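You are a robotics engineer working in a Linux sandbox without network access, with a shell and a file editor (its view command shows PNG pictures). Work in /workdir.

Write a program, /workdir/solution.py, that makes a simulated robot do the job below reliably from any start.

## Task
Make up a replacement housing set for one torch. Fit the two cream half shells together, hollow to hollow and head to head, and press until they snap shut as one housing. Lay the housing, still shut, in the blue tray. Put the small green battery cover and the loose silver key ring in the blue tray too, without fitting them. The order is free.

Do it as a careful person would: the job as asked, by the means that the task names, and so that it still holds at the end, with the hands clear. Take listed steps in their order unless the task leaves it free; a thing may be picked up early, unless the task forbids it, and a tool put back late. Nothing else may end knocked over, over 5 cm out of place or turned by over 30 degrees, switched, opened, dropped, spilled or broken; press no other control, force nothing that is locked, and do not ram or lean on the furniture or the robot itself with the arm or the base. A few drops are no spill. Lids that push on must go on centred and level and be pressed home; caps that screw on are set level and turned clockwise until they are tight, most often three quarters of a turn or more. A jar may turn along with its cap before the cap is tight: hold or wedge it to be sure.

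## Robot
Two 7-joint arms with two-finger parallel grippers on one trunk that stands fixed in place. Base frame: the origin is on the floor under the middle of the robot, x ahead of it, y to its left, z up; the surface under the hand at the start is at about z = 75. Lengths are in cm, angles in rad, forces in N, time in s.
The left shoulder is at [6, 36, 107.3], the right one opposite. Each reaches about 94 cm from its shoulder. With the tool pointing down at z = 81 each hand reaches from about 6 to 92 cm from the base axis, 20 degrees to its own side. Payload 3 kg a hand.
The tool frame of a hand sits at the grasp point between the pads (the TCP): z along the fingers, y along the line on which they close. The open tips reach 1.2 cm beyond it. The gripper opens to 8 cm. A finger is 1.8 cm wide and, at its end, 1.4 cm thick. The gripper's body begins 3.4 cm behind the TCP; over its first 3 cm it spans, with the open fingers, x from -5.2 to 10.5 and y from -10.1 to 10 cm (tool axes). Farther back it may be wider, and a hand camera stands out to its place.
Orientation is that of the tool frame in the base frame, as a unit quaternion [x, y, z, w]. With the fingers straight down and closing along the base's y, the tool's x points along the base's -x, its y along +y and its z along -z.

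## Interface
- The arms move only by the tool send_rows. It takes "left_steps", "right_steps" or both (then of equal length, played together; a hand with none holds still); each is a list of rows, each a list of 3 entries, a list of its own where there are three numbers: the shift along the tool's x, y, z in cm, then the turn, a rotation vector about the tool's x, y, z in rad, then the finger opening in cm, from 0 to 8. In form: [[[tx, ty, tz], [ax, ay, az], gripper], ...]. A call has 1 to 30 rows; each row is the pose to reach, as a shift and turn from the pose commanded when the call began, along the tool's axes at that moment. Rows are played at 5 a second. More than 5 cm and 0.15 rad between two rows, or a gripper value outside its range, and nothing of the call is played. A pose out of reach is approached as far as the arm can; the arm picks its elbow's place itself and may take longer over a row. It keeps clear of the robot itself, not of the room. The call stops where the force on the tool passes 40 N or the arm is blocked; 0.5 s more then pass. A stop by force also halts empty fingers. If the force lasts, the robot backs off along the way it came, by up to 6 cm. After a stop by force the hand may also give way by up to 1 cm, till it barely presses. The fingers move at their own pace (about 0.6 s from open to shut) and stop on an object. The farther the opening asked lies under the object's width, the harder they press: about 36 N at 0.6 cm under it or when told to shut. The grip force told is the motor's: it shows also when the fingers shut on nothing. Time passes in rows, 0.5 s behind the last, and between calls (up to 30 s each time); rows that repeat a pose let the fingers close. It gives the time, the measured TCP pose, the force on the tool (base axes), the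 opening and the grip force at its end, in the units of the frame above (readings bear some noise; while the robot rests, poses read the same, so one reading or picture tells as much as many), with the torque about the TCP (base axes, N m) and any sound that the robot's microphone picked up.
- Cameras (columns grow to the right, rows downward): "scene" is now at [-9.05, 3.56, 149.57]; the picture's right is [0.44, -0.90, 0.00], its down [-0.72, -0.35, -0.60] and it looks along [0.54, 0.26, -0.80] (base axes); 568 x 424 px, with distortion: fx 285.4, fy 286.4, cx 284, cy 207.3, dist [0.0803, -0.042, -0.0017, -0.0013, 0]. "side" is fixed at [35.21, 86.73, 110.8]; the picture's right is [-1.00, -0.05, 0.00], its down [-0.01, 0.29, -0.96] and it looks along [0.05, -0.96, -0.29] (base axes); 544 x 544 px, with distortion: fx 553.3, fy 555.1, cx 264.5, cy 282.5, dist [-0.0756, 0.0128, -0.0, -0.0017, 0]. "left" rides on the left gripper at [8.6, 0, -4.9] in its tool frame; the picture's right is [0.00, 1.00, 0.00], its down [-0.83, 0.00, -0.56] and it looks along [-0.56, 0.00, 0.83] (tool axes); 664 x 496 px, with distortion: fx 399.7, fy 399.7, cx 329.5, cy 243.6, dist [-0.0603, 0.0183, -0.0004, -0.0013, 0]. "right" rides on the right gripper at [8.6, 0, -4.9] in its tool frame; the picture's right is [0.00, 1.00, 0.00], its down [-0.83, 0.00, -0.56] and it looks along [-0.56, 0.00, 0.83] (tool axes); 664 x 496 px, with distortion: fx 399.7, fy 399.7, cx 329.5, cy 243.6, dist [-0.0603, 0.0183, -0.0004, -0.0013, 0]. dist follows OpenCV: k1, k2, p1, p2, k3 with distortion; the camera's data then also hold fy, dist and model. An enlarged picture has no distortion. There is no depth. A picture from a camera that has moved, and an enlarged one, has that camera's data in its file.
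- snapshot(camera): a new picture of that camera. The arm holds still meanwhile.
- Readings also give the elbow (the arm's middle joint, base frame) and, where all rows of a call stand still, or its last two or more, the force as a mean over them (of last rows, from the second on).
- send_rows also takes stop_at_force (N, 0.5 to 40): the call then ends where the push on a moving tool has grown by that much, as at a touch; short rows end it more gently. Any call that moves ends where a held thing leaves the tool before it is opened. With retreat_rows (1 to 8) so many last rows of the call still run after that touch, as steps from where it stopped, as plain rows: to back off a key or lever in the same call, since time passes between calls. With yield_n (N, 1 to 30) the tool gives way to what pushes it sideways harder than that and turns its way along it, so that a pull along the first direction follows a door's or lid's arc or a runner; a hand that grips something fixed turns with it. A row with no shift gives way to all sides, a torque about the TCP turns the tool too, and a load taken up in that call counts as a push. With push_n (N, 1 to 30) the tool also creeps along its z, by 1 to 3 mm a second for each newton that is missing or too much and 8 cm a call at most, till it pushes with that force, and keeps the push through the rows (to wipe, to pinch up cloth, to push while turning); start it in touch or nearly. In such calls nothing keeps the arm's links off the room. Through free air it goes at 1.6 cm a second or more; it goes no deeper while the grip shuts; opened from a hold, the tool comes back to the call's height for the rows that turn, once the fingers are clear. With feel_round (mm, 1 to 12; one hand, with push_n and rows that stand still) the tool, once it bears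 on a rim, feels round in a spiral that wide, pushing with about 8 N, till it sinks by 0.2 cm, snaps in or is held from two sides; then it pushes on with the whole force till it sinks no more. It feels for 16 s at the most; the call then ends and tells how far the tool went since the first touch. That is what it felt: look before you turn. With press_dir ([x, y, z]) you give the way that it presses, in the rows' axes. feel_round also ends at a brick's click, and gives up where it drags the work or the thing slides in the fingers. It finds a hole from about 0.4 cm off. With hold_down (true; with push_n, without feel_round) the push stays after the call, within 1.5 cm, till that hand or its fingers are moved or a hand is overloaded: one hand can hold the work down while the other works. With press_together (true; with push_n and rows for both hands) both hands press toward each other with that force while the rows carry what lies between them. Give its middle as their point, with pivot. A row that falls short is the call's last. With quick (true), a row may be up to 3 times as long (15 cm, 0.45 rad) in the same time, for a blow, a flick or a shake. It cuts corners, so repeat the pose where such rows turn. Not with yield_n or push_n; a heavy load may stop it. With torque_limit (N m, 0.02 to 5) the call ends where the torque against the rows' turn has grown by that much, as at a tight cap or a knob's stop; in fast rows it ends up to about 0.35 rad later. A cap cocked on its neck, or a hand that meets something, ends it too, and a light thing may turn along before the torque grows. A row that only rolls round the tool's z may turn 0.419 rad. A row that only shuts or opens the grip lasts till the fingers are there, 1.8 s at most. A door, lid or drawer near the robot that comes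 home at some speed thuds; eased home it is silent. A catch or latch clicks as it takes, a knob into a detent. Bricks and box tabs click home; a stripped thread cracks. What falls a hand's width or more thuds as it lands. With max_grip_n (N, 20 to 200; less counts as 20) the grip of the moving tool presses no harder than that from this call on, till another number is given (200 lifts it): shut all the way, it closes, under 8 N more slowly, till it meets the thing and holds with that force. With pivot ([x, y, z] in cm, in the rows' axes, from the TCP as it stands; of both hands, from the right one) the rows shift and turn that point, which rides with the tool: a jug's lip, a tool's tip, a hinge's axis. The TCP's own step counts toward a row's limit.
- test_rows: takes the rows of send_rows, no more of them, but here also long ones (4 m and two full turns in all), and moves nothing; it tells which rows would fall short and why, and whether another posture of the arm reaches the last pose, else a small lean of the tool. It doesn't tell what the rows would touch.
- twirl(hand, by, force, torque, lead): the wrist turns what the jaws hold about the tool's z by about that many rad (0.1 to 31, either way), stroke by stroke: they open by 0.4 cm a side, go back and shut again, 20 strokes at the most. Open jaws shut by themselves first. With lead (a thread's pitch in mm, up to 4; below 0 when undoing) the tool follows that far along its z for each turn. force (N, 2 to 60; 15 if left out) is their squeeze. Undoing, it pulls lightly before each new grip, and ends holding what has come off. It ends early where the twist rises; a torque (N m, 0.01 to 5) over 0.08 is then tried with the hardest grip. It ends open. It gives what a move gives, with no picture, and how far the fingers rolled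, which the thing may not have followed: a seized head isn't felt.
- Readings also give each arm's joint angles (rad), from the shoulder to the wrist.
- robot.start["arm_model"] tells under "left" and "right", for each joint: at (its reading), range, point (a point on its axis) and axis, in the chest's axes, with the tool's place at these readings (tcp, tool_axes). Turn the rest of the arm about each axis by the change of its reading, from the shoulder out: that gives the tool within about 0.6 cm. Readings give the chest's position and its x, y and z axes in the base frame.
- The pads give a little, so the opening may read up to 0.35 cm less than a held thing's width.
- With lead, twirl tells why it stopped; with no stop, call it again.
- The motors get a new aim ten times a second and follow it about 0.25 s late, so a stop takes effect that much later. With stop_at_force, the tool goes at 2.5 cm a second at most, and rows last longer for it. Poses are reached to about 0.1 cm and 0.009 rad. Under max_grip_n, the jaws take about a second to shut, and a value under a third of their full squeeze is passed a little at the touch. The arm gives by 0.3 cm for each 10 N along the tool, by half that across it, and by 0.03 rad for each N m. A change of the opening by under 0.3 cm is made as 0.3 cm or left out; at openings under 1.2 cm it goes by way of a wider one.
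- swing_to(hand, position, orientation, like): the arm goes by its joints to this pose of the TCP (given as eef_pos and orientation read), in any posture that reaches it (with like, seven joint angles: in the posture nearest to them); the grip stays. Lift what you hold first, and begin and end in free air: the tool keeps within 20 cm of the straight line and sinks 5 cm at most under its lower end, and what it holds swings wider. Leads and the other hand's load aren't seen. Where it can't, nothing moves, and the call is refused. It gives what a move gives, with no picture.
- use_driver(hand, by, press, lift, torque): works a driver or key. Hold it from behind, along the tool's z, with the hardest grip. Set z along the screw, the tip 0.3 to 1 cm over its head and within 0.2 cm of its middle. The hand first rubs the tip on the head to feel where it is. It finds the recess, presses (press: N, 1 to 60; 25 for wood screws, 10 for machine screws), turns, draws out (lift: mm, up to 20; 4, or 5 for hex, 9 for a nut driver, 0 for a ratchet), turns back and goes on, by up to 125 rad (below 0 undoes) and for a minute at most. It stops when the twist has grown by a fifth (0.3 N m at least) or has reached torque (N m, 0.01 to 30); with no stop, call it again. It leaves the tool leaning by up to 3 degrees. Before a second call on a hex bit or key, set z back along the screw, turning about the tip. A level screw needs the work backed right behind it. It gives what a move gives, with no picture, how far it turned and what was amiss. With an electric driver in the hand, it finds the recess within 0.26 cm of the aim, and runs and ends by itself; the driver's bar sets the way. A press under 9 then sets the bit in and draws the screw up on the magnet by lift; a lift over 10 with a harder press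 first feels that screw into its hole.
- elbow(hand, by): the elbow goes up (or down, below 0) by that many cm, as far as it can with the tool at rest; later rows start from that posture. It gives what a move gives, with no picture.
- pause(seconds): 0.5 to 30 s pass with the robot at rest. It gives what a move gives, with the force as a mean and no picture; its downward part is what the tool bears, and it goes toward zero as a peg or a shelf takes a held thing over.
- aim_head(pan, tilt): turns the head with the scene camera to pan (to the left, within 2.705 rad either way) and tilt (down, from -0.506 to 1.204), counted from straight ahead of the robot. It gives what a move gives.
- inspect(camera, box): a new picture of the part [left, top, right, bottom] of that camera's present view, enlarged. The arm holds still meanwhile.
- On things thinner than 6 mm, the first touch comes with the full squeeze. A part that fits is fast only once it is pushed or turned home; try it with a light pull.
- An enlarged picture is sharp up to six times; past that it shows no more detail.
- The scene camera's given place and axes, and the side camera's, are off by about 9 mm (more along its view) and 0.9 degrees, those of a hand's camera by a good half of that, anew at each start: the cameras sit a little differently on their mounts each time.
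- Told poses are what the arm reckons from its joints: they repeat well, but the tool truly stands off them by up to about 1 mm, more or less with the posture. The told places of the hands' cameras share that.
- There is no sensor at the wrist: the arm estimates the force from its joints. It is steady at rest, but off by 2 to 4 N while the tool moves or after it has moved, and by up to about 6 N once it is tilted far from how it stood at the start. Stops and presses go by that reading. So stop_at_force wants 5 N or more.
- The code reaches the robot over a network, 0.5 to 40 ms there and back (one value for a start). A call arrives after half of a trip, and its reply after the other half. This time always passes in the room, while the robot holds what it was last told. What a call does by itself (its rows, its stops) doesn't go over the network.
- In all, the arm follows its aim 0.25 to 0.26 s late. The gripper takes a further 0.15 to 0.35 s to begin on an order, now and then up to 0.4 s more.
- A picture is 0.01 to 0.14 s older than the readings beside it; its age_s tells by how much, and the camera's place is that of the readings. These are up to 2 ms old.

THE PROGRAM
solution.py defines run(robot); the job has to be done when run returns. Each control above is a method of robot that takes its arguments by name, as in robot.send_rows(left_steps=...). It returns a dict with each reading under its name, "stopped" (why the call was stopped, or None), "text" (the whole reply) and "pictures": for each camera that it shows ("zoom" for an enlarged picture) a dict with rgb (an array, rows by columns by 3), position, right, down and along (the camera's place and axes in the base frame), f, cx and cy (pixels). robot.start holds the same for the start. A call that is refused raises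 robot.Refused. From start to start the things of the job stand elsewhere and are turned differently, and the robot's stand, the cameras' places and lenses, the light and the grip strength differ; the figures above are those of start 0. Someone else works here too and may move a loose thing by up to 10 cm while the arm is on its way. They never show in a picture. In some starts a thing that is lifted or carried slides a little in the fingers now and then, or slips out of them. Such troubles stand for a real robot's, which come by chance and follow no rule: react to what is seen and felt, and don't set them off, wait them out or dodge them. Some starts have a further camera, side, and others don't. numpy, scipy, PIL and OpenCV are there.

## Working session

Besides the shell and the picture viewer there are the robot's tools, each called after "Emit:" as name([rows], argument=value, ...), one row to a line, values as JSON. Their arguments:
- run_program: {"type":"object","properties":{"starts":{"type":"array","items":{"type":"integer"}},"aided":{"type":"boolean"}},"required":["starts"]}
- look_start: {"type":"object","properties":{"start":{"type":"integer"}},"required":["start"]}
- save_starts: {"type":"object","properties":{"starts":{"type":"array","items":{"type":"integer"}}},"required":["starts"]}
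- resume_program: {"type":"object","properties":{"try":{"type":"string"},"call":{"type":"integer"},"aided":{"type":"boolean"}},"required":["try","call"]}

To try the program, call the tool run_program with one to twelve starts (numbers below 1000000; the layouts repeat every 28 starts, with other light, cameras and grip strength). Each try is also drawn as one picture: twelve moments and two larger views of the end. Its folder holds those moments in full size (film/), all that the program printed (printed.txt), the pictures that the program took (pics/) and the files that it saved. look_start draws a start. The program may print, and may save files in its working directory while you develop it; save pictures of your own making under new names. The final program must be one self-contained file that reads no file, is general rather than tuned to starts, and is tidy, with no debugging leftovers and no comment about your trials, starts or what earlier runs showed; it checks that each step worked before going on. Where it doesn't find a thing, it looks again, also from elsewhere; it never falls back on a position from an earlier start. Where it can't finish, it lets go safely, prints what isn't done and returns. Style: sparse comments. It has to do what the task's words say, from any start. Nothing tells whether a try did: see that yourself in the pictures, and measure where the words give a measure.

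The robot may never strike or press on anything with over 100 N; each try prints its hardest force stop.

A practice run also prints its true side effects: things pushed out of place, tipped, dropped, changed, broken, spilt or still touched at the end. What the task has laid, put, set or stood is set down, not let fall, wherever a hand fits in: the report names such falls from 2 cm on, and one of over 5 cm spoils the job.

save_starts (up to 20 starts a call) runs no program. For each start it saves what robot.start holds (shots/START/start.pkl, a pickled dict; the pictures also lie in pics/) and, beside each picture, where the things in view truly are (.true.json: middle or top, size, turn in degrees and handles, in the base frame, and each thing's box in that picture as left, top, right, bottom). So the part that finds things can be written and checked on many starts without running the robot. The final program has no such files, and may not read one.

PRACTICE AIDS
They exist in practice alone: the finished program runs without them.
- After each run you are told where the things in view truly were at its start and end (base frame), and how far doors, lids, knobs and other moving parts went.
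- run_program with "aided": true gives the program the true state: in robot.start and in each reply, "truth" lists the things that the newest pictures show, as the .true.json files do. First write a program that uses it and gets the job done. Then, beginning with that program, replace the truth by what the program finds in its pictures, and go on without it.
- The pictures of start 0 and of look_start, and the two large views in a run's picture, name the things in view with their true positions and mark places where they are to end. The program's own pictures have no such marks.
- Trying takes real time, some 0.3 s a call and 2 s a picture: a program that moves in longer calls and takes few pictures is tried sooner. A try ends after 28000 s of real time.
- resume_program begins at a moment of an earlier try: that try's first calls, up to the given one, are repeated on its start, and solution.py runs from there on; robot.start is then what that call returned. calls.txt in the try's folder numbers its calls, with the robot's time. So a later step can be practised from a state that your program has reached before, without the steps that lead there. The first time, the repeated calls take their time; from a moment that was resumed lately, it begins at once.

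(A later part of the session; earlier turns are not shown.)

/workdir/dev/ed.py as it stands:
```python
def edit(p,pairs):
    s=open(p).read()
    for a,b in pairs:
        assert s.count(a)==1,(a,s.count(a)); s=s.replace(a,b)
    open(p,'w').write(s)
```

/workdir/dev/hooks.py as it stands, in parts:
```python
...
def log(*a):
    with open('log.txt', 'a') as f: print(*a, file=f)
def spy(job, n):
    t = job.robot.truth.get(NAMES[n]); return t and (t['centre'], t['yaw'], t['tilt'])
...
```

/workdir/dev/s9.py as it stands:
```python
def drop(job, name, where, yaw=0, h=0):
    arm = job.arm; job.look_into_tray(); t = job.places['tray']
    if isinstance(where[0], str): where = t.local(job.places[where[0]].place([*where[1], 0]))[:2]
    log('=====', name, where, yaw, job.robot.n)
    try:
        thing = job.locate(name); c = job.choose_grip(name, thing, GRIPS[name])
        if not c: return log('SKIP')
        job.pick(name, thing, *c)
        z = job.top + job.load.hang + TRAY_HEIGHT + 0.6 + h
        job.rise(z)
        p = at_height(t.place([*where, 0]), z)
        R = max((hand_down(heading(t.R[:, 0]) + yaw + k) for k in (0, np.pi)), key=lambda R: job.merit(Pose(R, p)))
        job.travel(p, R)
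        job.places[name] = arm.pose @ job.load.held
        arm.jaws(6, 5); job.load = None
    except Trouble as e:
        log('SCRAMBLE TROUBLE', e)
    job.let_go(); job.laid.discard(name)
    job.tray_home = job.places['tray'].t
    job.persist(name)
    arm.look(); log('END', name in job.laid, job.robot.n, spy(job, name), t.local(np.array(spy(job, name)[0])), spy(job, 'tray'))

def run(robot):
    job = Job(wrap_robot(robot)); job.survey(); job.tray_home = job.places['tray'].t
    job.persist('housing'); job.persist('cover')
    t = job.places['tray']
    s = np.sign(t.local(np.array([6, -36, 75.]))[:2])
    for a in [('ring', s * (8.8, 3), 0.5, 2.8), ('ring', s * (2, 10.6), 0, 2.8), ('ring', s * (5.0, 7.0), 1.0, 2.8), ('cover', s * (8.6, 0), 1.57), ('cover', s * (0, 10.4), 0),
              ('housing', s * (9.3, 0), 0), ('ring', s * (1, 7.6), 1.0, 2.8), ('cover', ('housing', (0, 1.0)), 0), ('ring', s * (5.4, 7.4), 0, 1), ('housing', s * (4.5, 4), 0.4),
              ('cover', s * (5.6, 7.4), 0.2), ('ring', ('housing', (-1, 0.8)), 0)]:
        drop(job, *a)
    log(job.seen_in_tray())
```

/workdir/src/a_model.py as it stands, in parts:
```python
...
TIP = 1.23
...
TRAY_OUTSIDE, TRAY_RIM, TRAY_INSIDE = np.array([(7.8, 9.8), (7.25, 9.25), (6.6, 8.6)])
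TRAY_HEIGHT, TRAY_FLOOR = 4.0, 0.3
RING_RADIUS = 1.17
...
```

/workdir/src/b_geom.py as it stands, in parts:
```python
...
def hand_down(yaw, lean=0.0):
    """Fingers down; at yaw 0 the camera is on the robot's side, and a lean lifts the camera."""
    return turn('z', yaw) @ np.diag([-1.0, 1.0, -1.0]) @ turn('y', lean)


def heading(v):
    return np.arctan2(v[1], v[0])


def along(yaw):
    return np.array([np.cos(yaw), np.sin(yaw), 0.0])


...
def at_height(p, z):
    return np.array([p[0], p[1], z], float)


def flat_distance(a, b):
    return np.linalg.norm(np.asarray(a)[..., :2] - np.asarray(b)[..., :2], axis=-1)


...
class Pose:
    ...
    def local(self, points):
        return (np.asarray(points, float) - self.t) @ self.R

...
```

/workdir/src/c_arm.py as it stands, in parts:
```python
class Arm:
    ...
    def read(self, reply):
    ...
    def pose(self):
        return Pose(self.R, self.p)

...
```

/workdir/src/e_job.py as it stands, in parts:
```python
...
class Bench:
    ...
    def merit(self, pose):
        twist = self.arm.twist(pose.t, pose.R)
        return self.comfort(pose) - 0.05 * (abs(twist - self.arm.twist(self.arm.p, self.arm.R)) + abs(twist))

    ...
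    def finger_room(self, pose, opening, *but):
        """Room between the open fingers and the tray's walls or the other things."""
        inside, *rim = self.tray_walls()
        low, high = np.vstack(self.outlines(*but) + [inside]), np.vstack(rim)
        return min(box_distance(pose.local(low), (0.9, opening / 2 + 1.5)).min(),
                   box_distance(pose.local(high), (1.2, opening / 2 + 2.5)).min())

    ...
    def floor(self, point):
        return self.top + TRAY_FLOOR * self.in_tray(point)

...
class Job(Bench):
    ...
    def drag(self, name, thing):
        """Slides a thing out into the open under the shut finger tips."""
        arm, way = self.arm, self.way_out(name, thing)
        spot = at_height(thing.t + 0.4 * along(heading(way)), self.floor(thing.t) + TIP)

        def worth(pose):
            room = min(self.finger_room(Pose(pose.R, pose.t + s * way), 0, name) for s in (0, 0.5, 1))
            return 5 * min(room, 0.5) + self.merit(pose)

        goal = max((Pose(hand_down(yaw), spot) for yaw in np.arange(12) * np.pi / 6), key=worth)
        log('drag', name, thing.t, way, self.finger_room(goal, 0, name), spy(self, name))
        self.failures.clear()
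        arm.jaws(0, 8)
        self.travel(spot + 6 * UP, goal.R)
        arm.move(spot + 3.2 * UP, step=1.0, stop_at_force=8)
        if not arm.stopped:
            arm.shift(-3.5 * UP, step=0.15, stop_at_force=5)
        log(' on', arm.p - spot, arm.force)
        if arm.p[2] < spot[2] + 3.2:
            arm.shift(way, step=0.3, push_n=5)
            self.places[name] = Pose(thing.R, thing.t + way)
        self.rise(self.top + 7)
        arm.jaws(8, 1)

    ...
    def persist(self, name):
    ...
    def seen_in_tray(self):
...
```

```bash
cd /workdir; ls runs | tail -4; grep -n "tray_home\|CHAIN\|hop" src/*.py | cut -c1-170; awk '$1>=208 && $1<=240' runs/040_start7/trace.txt | cut -c1-140
```

```text
039_start5
039_start7
040_start5
040_start7
src/b_geom.py:200:    border = max(cv2.findContours(mask, cv2.RETR_EXTERNAL, cv2.CHAIN_APPROX_NONE)[0], key=len)[:, 0].astype(float)
src/c_arm.py:64:    def move(self, p, R=None, step=4.0, rest=0, bow=0.0, hop=lambda q: 0, **options):
src/c_arm.py:66:        path = [(q + hop(q) * UP, Q) for q, Q in self.path(p, R, step, bow)]
src/d_find.py:143:    patches = cv2.findContours(teal, cv2.RETR_EXTERNAL, cv2.CHAIN_APPROX_NONE)[0]
src/e_job.py:21:CHAIN = 2.8
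src/e_job.py:294:        self.tray_home, self.tray_doubted = None, False
src/e_job.py:624:        chain = CHAIN if name == 'ring' and not self.in_tray(arm.p) else 0  # it would catch on the rim
src/e_job.py:626:                    hop=lambda q: chain * np.clip(1.75 - self.off_rim(q) / 2, 0, 1))
src/e_job.py:658:            tray_shifted = flat_distance(self.places['tray'].t, self.tray_home) > 1.8
src/e_job.py:692:        self.tray_home = self.places['tray'].t
208 347.0 [47.7 12.  77.2] [ 0.42  0.79  0.45  1.82 -0.53  0.65 -1.46] 1.4 [-0.7  0.6  0.4] stopped in row 3 (right hand): the held thing le
209 348.3 [47.7 12.  77.1] [ 0.42  0.79  0.45  1.82 -0.53  0.65 -1.46] 2.11 [-0.5  0.6  0.4]
210 349.7 [47.7 11.9 85. ] [ 0.36  0.64  0.53  1.87 -0.45  0.76 -1.51] 2.11 [ 1.1 -1.7  0.8]
211 351.6 [47.7 12.  85. ] [ 0.36  0.64  0.53  1.87 -0.45  0.76 -1.51] 8.0 [ 0.9 -1.5  1.1]
212 353.9 [47.  12.  87.8] [ 0.44  0.51  0.47  2.   -0.81  0.63 -1.66] 8.0 [1.9 0.3 0. ]
214 356.4 [47.4 15.9 90.8] [ 0.63  0.6   0.4   1.68 -0.61  1.04 -1.04] 8.0 [ 1.8 -0.3  1. ]
216 358.2 [47.4 11.5 83.6] [ 0.36  0.65  0.53  1.88 -0.48  0.73 -1.48] 4.69 [-0.3  0.1  0.1]
217 361.6 [47.6 11.4 77. ] [ 0.4   0.78  0.46  1.84 -0.55  0.64 -1.44] 4.0 [0.3 0.3 1.7]
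218 362.5 [47.5 11.4 77. ] [ 0.4   0.78  0.46  1.85 -0.55  0.63 -1.44] 4.0 [0.4 0.4 1.7]
219 363.4 [47.5 11.4 77.1] [ 0.41  0.78  0.46  1.85 -0.55  0.64 -1.44] 4.0 [1.  0.1 1.6]
220 364.4 [47.5 11.5 77. ] [ 0.41  0.79  0.46  1.84 -0.55  0.64 -1.44] 4.0 [ 0.2 -0.6  2. ]
221 365.3 [47.6 11.4 77. ] [ 0.4   0.79  0.46  1.84 -0.54  0.65 -1.44] 4.0 [0.2 0.  1.8]
222 368.3 [47.6 11.4 76.6] [ 0.41  0.8   0.45  1.84 -0.55  0.63 -1.44] 4.0 [ 0.1 -0.3  1.6] stopped in row 12 (right hand): the force on the
223 369.3 [47.5 11.4 76.6] [ 0.41  0.8   0.45  1.84 -0.55  0.63 -1.44] 4.0 [ 0.2 -1.2  3.8]
224 372.2 [47.5 11.5 76.6] [ 0.41  0.8   0.46  1.84 -0.55  0.64 -1.44] 2.35 [-0.3 -0.6  4.8]
225 373.1 [47.5 11.4 77.2] [ 0.4   0.78  0.46  1.84 -0.55  0.64 -1.44] 1.89 [-1.4  0.2 -1.3] stopped in row 3 (right hand): the held thing l
226 374.5 [47.5 11.4 77.2] [ 0.4   0.78  0.46  1.84 -0.55  0.64 -1.44] 2.61 [-1.2 -0.4 -1.2]
227 375.8 [47.5 11.4 85. ] [ 0.34  0.63  0.55  1.89 -0.46  0.76 -1.49] 2.61 [-0.5 -0.5  0. ]
228 377.7 [47.5 11.4 85. ] [ 0.34  0.63  0.55  1.89 -0.46  0.76 -1.49] 8.0 [-0.5 -0.5  0.3]
229 380.3 [46.9 11.4 87.9] [ 0.4   0.5   0.5   2.02 -0.82  0.63 -1.66] 8.0 [ 2.2  0.4 -1.2]
231 382.7 [47.2 15.9 90.7] [ 0.61  0.61  0.41  1.68 -0.62  1.05 -1.03] 8.0 [-1.4 -1.6  1.3]
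233 384.5 [47.3 11.2 83.6] [ 0.33  0.65  0.55  1.9  -0.5   0.72 -1.48] 4.52 [0.8 0.5 2.1]
234 387.8 [47.2 11.2 77. ] [ 0.39  0.78  0.47  1.86 -0.57  0.64 -1.43] 4.02 [0.7 0.  2.6]
235 390.5 [47.3 11.2 76.6] [ 0.4   0.79  0.46  1.85 -0.58  0.64 -1.42] 4.0 [-0.8  0.1  3. ] stopped in row 11 (right hand): the force on the
236 391.4 [47.3 11.3 76.6] [ 0.4   0.79  0.46  1.85 -0.58  0.63 -1.42] 4.0 [-0.4  0.3  5. ]
237 394.1 [47.3 11.2 76.6] [ 0.39  0.79  0.47  1.85 -0.58  0.63 -1.43] 2.35 [-0.6  0.2  4.5]
238 395.1 [47.2 11.2 77.2] [ 0.39  0.78  0.47  1.86 -0.57  0.64 -1.43] 1.36 [-0.4 -0.2 -0.2] stopped in row 3 (right hand): the held thing l
239 396.5 [47.3 11.2 77.2] [ 0.39  0.78  0.47  1.86 -0.57  0.64 -1.43] 2.07 [-0.3 -0.2 -0.2]
240 397.9 [47.3 11.3 85. ] [ 0.32  0.63  0.56  1.9  -0.48  0.75 -1.48] 2.07 [ 0.8  0.9 -0.1]
```

```bash
cd /workdir; grep -n "" runs/040_start7/log.txt | sed -n '/===== ring \[-5.  7.\]/,/^[0-9]*:END/p' | cut -c1-150 | head -30; ls runs/040_start5/pics/*_right.png | tail -3; ls runs/040_start7/pics/*_right.png | tail -3
```

```text
70:===== ring [-5.  7.] 1.0 196
71:marks [47.717 11.993 75.017] 0
72:pick ring [47.717 11.993 75.017] [0. 0. 0.] 1.5 1 ([47.6, 11.7, 75.7], 52.0, 8)
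73: touch [0.013 0.017 0.083] [-0.4 -0.3  2.5]
74: grip [0.003 0.027 0.073] [-0.6 -0.2  5.1] 2.35 207
75:SCRAMBLE TROUBLE the ring is not held
76:marks [47.507 11.432 75.017] 0
77:tray seen [47.053 16.137 75.022] [134.8  -0.   -0. ] ([47.0, 16.0, 77.0], 135.0, 0)
78:pick ring [47.507 11.432 75.017] [0. 0. 0.] 1.5 1 ([47.6, 11.3, 75.7], 61.0, 8)
79: touch [ 0.083 -0.002  0.053] [ 0.1 -0.3  1.6]
80: grip [0.023 0.028 0.083] [-0.3 -0.6  4.8] 2.35 224
81:TROUBLE the ring is not held 225 [47.49 11.42 77.16]
82:marks [47.28  11.223 75.017] 0
83:tray seen [46.963 16.114 75.022] [134.7  -0.    0. ] ([46.9, 16.0, 77.0], 135.0, 0)
84:pick ring [47.28  11.223 75.017] [0. 0. 0.] 1.5 1 ([47.4, 11.1, 75.7], 60.0, 8)
85: touch [0.    0.027 0.083] [-0.8  0.1  3. ]
86: grip [0.02  0.017 0.073] [-0.6  0.2  4.5] 2.35 237
87:TROUBLE the ring is not held 238 [47.25 11.23 77.18]
88:marks [47.234 10.882 75.017] 0
89:tray seen [47.045 16.22  75.018] [134.8  -0.   -0. ] ([47.0, 16.1, 77.0], 135.0, 0)
90:drag ring [47.234 10.882 75.017] [0.  2.4 0. ] 1.7395840288295878 ([47.4, 10.8, 75.6], 61.0, 7)
91: on [0.046 0.088 0.443] [0.5 0.9 2.7]
92:marks [47.557 13.058 75.017] 0
93:tray seen [47.047 17.439 75.025] [134.4  -0.   -0. ] ([47.0, 17.3, 77.0], 134.0, 0)
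94:pick ring [47.557 13.058 75.017] [0. 0. 0.] 1.5 1 ([47.7, 12.9, 75.5], 76.0, 0)
95: touch [ 0.003 -0.018  0.073] [-0.7 -1.9  5. ]
96: grip [0.013 0.002 0.073] [-0.7 -1.7  7.5] 2.44 263
97:tray [47.047 17.439 75.025] [-3.  2.  0.] 10.5 ([47.1, 17.6, 77.0], 135.0, 0)
98: down 0.23 [-0.3  0.3  2.4] 2.44
99:END True 272 ([47.8, 13.8, 75.7], 59.0, 9) [-2.14   1.136  0.674] ([47.1, 17.6, 77.0], 135.0, 0)
runs/040_start5/pics/847_right.png
runs/040_start5/pics/849_right.png
runs/040_start5/pics/852_right.png
runs/040_start7/pics/742_right.png
runs/040_start7/pics/744_right.png
runs/040_start7/pics/746_right.png
```

```bash
cd /workdir; python3 - <<'E'
from dev.ed import edit
edit('src/a_model.py',[("TRAY_HEIGHT, TRAY_FLOOR = 4.0, 0.3","TRAY_HEIGHT, TRAY_FLOOR = 4.0, 0.38")])
edit('src/e_job.py',[
("""        spot = at_height(thing.t + 0.4 * along(heading(way)), self.floor(thing.t) + TIP)

        def worth(pose):
            room = min(self.finger_room(Pose(pose.R, pose.t + s * way), 0, name) for s in (0, 0.5, 1))
            return 5 * min(room, 0.5) + self.merit(pose)

        goal = max((Pose(hand_down(yaw), spot) for yaw in np.arange(12) * np.pi / 6), key=worth)
        log('drag', name, thing.t, way, self.finger_room(goal, 0, name), spy(self, name))
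""","""        middle = at_height(thing.t, self.floor(thing.t) + TIP)
        ahead = middle + 0.4 * along(heading(way))

        def worth(pose):
            room = min(self.finger_room(Pose(pose.R, pose.t + s * way), 0, name) for s in (0, 0.5, 1))
            return 5 * min(room, 0.3) + self.merit(pose) - flat_distance(pose.t, ahead)

        yaws = heading(self.places['tray'].R[:, 0]) + np.arange(12) * np.pi / 6
        spots = [ahead] + [middle + 0.85 * along(yaw) for yaw in yaws]
        goal = max((Pose(hand_down(yaw), spot) for yaw in yaws for spot in spots), key=worth)
        spot = goal.t
        log('drag', name, thing.t, way, round(self.finger_room(goal, 0, name), 2), spot - middle, spy(self, name))
"""),
])
s=open('dev/s9.py').read()
i=s.index("    job.persist('housing'); job.persist('cover')"); 
s=s[:i]+"""    t = job.places['tray']
    s = np.sign(t.local(np.array([6, -36, 75.]))[:2])
    for a in [('cover', s * (0, 10.4), 0), ('cover', s * (8.5, 0), 1.57), ('ring', s * (2, 11.2), 0, 2.8), ('cover', s * (2, 10.2), 0.1), ('ring', s * (9.2, 3), 0.5, 2.8),
              ('cover', s * (8.3, 3), 1.5), ('housing', s * (9.3, 0), 1.57), ('housing', s * (0, 11.2), 1.57)]:
        job.failures.clear(); drop(job, *a)
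    log(job.seen_in_tray())
"""
open('dev/s10.py','w').write(s)
E
sh dev/mk.sh dev/s10.py
```

```text
(no output)
```

Emit:
run_program(starts=[5,7], aided=true)

```text
start 5: the program ran to its end; ended at 751 s after 447 calls; force stops 0; side effects: none; picture: runs/041_start5/film.png
truly, at the start (base frame, cm): lower shell middle [42.5, -36.4, 75.7], turned 54.0 degrees; blue parts tray top [49.9, 16.7, 75.3], turned 41.0 degrees; battery cover middle [60.9, -8.8, 75.2], turned 75.0 degrees; blue parts tray middle [49.9, 16.7, 77.0], turned 41.0 degrees; key ring middle [64.2, -20.2, 75.1], turned -120.0 degrees; press lever middle [68.9, 26.2, 100.2], turned to -0.0 degrees (shut 0.0, open 100.0); press ram middle [74.0, 22.0, 91.0], slid to -0.0 (shut 0.0, open 5.2); screw jar middle [61.0, 41.0, 78.0], turned 90.0 degrees; torch button middle [68.0, 36.3, 76.4], slid to -0.0 (shut 0.0, open 0.1); torch middle [69.0, 37.0, 76.2], turned 159.0 degrees; mating upper half middle [52.8, -3.0, 75.7], turned 90.0 degrees; light module middle [73.1, -26.9, 75.5], turned -96.0 degrees; steel parts dish middle [45.0, 47.0, 76.7], turned 90.0 degrees; torch middle [72.8, -45.2, 76.2], turned 64.0 degrees; light module middle [73.4, -21.1, 75.7], turned -131.0 degrees; light module middle [77.0, -30.9, 75.5], turned -80.0 degrees
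truly, at the end (base frame, cm): lower shell middle [48.1, 13.6, 76.1], turned 127.0 degrees; blue parts tray top [49.5, 17.5, 75.3], turned 41.0 degrees; battery cover middle [52.9, 15.3, 75.6], turned 41.0 degrees; blue parts tray middle [49.5, 17.5, 77.0], turned 41.0 degrees; key ring middle [47.7, 19.7, 75.5], turned 61.0 degrees; mating upper half middle [47.8, 13.3, 77.2], turned 127.0 degrees; press lever middle [68.9, 26.2, 100.2], turned to -0.0 degrees (shut 0.0, open 100.0); press ram middle [74.0, 22.0, 91.0], slid to -0.0 (shut 0.0, open 5.2); screw jar middle [61.0, 41.0, 78.0], turned 90.0 degrees; torch button middle [68.0, 36.3, 76.4], slid to -0.0 (shut 0.0, open 0.1); torch middle [69.0, 37.0, 76.2], turned 159.0 degrees; steel parts dish middle [45.0, 47.0, 76.7], turned 90.0 degrees; pliers middle [44.9, 58.8, 75.8], turned -180.0 degrees; light tester middle [91.0, 37.0, 78.1], turned 90.0 degrees; kitchen scale middle [71.0, 54.0, 75.9], turned 90.0 degrees
truly, parts that move: press lever turns from 0 (shut) to 100 (open) degrees: -0 at the start, -0 to -0 on the way, -0 at the end; press ram slides from 0 (shut) to 52 (open) mm: -0 at the start, -0 to -0 on the way, -0 at the end; torch button slides from 0 (shut) to 1 (open) mm: -0 at the start, -0 to -0 on the way, -0 at the end; module switch slides from 0 (shut) to 0 (open) mm: -0 at the start, -0 to -0 on the way, -0 at the end
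Trying again: the cover is not seen where it lay

start 7: the program ran to its end; ended at 941 s after 553 calls; force stops 0; side effects: lower shell was dropped, not set down; picture: runs/041_start7/film.png
truly, at the start (base frame, cm): lower shell middle [47.9, -11.0, 75.7], turned 13.0 degrees; blue parts tray top [47.0, 16.1, 75.3], turned 135.0 degrees; battery cover middle [69.2, -9.3, 75.2], turned -138.0 degrees; blue parts tray middle [47.0, 16.1, 77.0], turned 135.0 degrees; key ring middle [68.1, -22.5, 75.1], turned -165.0 degrees; press lever middle [73.9, 21.2, 100.2], turned to -0.0 degrees (shut 0.0, open 100.0); press ram middle [79.0, 17.0, 91.0], slid to -0.0 (shut 0.0, open 5.2); screw jar middle [66.0, 36.0, 78.0], turned 90.0 degrees; mating upper half middle [57.8, -8.0, 75.7], turned 90.0 degrees; torch button middle [73.0, 31.2, 76.4], slid to -0.0 (shut 0.0, open 0.1); steel parts dish middle [50.0, 42.0, 76.7], turned 90.0 degrees; torch middle [74.0, 32.0, 76.2], turned 159.0 degrees; light module middle [78.4, -26.1, 75.7], turned -131.0 degrees; light module middle [78.1, -32.0, 75.5], turned -96.0 degrees; light module middle [81.6, -27.7, 75.7], turned -106.0 degrees; light module middle [82.3, -30.5, 75.7], turned 59.0 degrees
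truly, at the end (base frame, cm): lower shell middle [45.0, -16.2, 1.7], turned 155.0 degrees; blue parts tray top [48.1, 17.3, 75.3], turned 135.0 degrees; battery cover middle [46.1, 14.0, 75.6], turned -135.0 degrees; blue parts tray middle [48.1, 17.3, 77.0], turned 135.0 degrees; key ring middle [50.1, 19.3, 75.5], turned 119.0 degrees; press lever middle [73.9, 21.2, 100.2], turned to -0.0 degrees (shut 0.0, open 100.0); steel parts dish middle [50.0, 42.0, 76.7], turned 90.0 degrees; screw jar middle [66.0, 36.0, 78.0], turned 90.0 degrees; press ram middle [79.0, 17.0, 91.0], slid to -0.0 (shut 0.0, open 5.2); torch button middle [73.0, 31.2, 76.4], slid to -0.0 (shut 0.0, open 0.1); torch middle [74.0, 32.0, 76.2], turned 159.0 degrees; pliers middle [49.9, 53.8, 75.8], turned 180.0 degrees; kitchen scale middle [76.0, 49.0, 75.9], turned 90.0 degrees
truly, parts that move: press lever turns from 0 (shut) to 100 (open) degrees: -0 at the start, -0 to -0 on the way, -0 at the end; press ram slides from 0 (shut) to 52 (open) mm: -0 at the start, -0 to -0 on the way, -0 at the end; torch button slides from 0 (shut) to 1 (open) mm: -0 at the start, -0 to -0 on the way, -0 at the end; tester power slider slides from 0 (shut) to 10 (open) mm: 0 at the start, 0 to 0 on the way, 0 at the end
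Trying again: the housing is not to be found
Trying again: the housing is not to be found
```

```bash
cd /workdir; for k in 5 7; do echo "#### $k"; sed -n '/=====/,$p' runs/041_start$k/log.txt | grep '^=====\|^END\|TROUBLE\|^drag\|SKIP\|^{' | sed 's/, 77.0//; s/stopped in row [0-9]* (right hand): //' | cut -c1-130; done
```

```text
#### 5
===== cover [ -0.  -10.4] 0 20
SCRAMBLE TROUBLE the cover is not seen where it lay
TROUBLE the cover is not seen where it lay 35 [ 54.51 -12.54  79.46]
END True 56 ([50.7, 16.2, 75.6], 40.0, 0) [ 0.205 -0.953  0.57 ] ([49.8, 16.8], 41.0, 0)
===== cover [-8.5 -0. ] 1.57 59
drag cover [43.548 11.188 75.028] [-3.536 -3.536  0.   ] 0.38 [-0.641 -0.558  0.   ] ([43.7, 11.1, 75.2], 138.0, 0)
END True 116 ([50.6, 16.2, 75.6], 41.0, 0) [ 0.113 -1.018  0.585] ([49.8, 16.9], 41.0, 0)
===== ring [ -2.  -11.2] 0 119
drag ring [56.703  9.01  75.028] [ 4.95 -4.95  0.  ] 0.32 [ 0.559 -0.641  0.   ] ([56.6, 8.9, 75.1], 53.0, 179)
END True 166 ([47.4, 20.0, 75.6], 75.0, 173) [0.126 3.919 0.575] ([49.9, 17.0], 41.0, 0)
===== cover [ -2.  -10.2] 0.1 169
END True 212 ([50.4, 13.4, 75.6], 40.0, 173) [-2.006 -3.068  0.58 ] ([50.0, 16.9], 41.0, 0)
===== ring [-9.2 -3. ] 0.5 215
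END True 256 ([47.9, 19.3, 75.5], 59.0, 0) [-0.033  3.167  0.477] ([50.0, 16.8], 41.0, 0)
===== cover [-8.3 -3. ] 1.5 259
drag cover [43.961 10.955 75.028] [-3.536 -3.536  0.   ] 0.31 [-0.642 -0.558  0.   ] ([44.2, 10.9, 75.2], 148.0, 0)
END True 314 ([52.8, 15.3, 75.6], 41.0, 0) [ 1.085 -3.006  0.569] ([49.4, 17.4], 41.0, 0)
===== housing [-9.3 -0. ] 1.57 317
SCRAMBLE TROUBLE the housing is not to be found
END True 405 ([47.2, 13.1, 76.1], 131.0, 22) [-4.606 -1.85   1.076] ([49.4, 17.4], 41.0, 0)
===== housing [ -0.  -11.2] 1.57 408
END True 444 ([48.1, 13.6, 76.1], 127.0, 22) [-3.604 -2.051  1.068] ([49.5, 17.5], 41.0, 0)
{'cover', 'housing', 'ring'}
#### 7
===== cover [-0.  10.4] 0 20
drag cover [39.628  8.913 74.985] [ 4.95 -4.95  0.  ] 0.26 [-0.6   -0.602  0.   ] ([39.6, 9.0, 75.2], -50.0, 0)
drag cover [44.712  3.946 74.985] [-0. -5.  0.] 0.19 [-0.6   -0.602  0.   ] ([44.5, 4.0, 75.2], -49.0, 0)
END True 81 ([47.5, 17.0, 75.6], -45.0, 0) [ 0.24  -0.858  0.615] ([46.9, 16.0], 135.0, 0)
===== cover [-8.5  0. ] 1.57 84
drag cover [53.096 10.145 74.985] [ 3.536 -3.536  0.   ] 0.45 [ 0.601 -0.601  0.   ] ([53.0, 10.2, 75.2], -149.0, 0)
END True 140 ([46.6, 16.2, 75.6], -45.0, 0) [0.322 0.222 0.619] ([47.4, 16.6], 135.0, 0)
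===== ring [-2.  11.2] 0 143
drag ring [41.894  7.638 74.985] [ 2.679 -6.467  0.   ] 0.24 [-0.601 -0.601  0.   ] ([41.8, 7.5, 75.1], 47.0, 180)
END True 195 ([50.8, 18.6, 75.5], -5.0, 180) [-1.031 -3.664  0.519] ([47.4, 16.6], 135.0, 0)
===== cover [-2.  10.2] 0.1 198
drag cover [42.187  7.909 74.985] [ 2.679 -6.467  0.   ] 0.47 [-0.22  -0.821  0.   ] ([42.1, 7.9, 75.2], -42.0, 0)
END True 248 ([44.5, 16.7, 75.6], -46.0, 0) [2.087 2.141 0.612] ([48.0, 17.2], 135.0, 0)
===== ring [-9.2  3. ] 0.5 251
drag ring [51.397  8.754 74.985] [ 2.679 -6.467  0.   ] 0.24 [ 0.602 -0.6    0.   ] ([51.3, 8.6, 75.1], 171.0, 0)
END True 298 ([50.0, 19.2, 75.5], 119.0, 1) [-0.038 -2.662  0.512] ([48.0, 17.1], 135.0, 0)
===== cover [-8.3  3. ] 1.5 301
drag cover [51.87   9.196 74.985] [ 3.536 -3.536  0.   ] 0.24 [ 0.601 -0.601  0.   ] ([51.7, 9.2, 75.2], -139.0, 0)
END True 351 ([46.1, 14.0, 75.6], -135.0, 0) [-0.913  3.677  0.613] ([48.1, 17.3], 135.0, 0)
===== housing [-9.3  0. ] 1.57 354
SCRAMBLE TROUBLE the housing is not to be found
END True 456 ([52.1, 16.4, 76.1], 45.0, 22) [-3.472 -2.071  1.113] ([48.1, 17.3], 135.0, 0)
===== housing [-0.  11.2] 1.57 459
TROUBLE the housing is not to be found 508 [ 53.12 -17.23 106.03]
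TROUBLE the housing is not to be found 543 [ 53.17 -17.14 106.  ]
END False 547 ([45.0, -16.2, 1.7], 155.0, 158) [-21.567  26.002 -73.283] ([48.1, 17.3], 135.0, 0)
{'ring', 'cover'}
```

```bash
cd /workdir; ls; wc -l src/*.py; cat dev/mk.sh; ls runs | tail -5
```

```text
__pycache__
dev
pics
runs
shots
solution.py
src
start0
  104 src/a_model.py
  298 src/b_geom.py
  121 src/c_arm.py
  226 src/d_find.py
  715 src/e_job.py
 1464 total
cd /workdir; cat src/[a-e]_*.py dev/hooks.py "$@" > solution.py; python3 -m py_compile solution.py
039_start7
040_start5
040_start7
041_start5
041_start7
```

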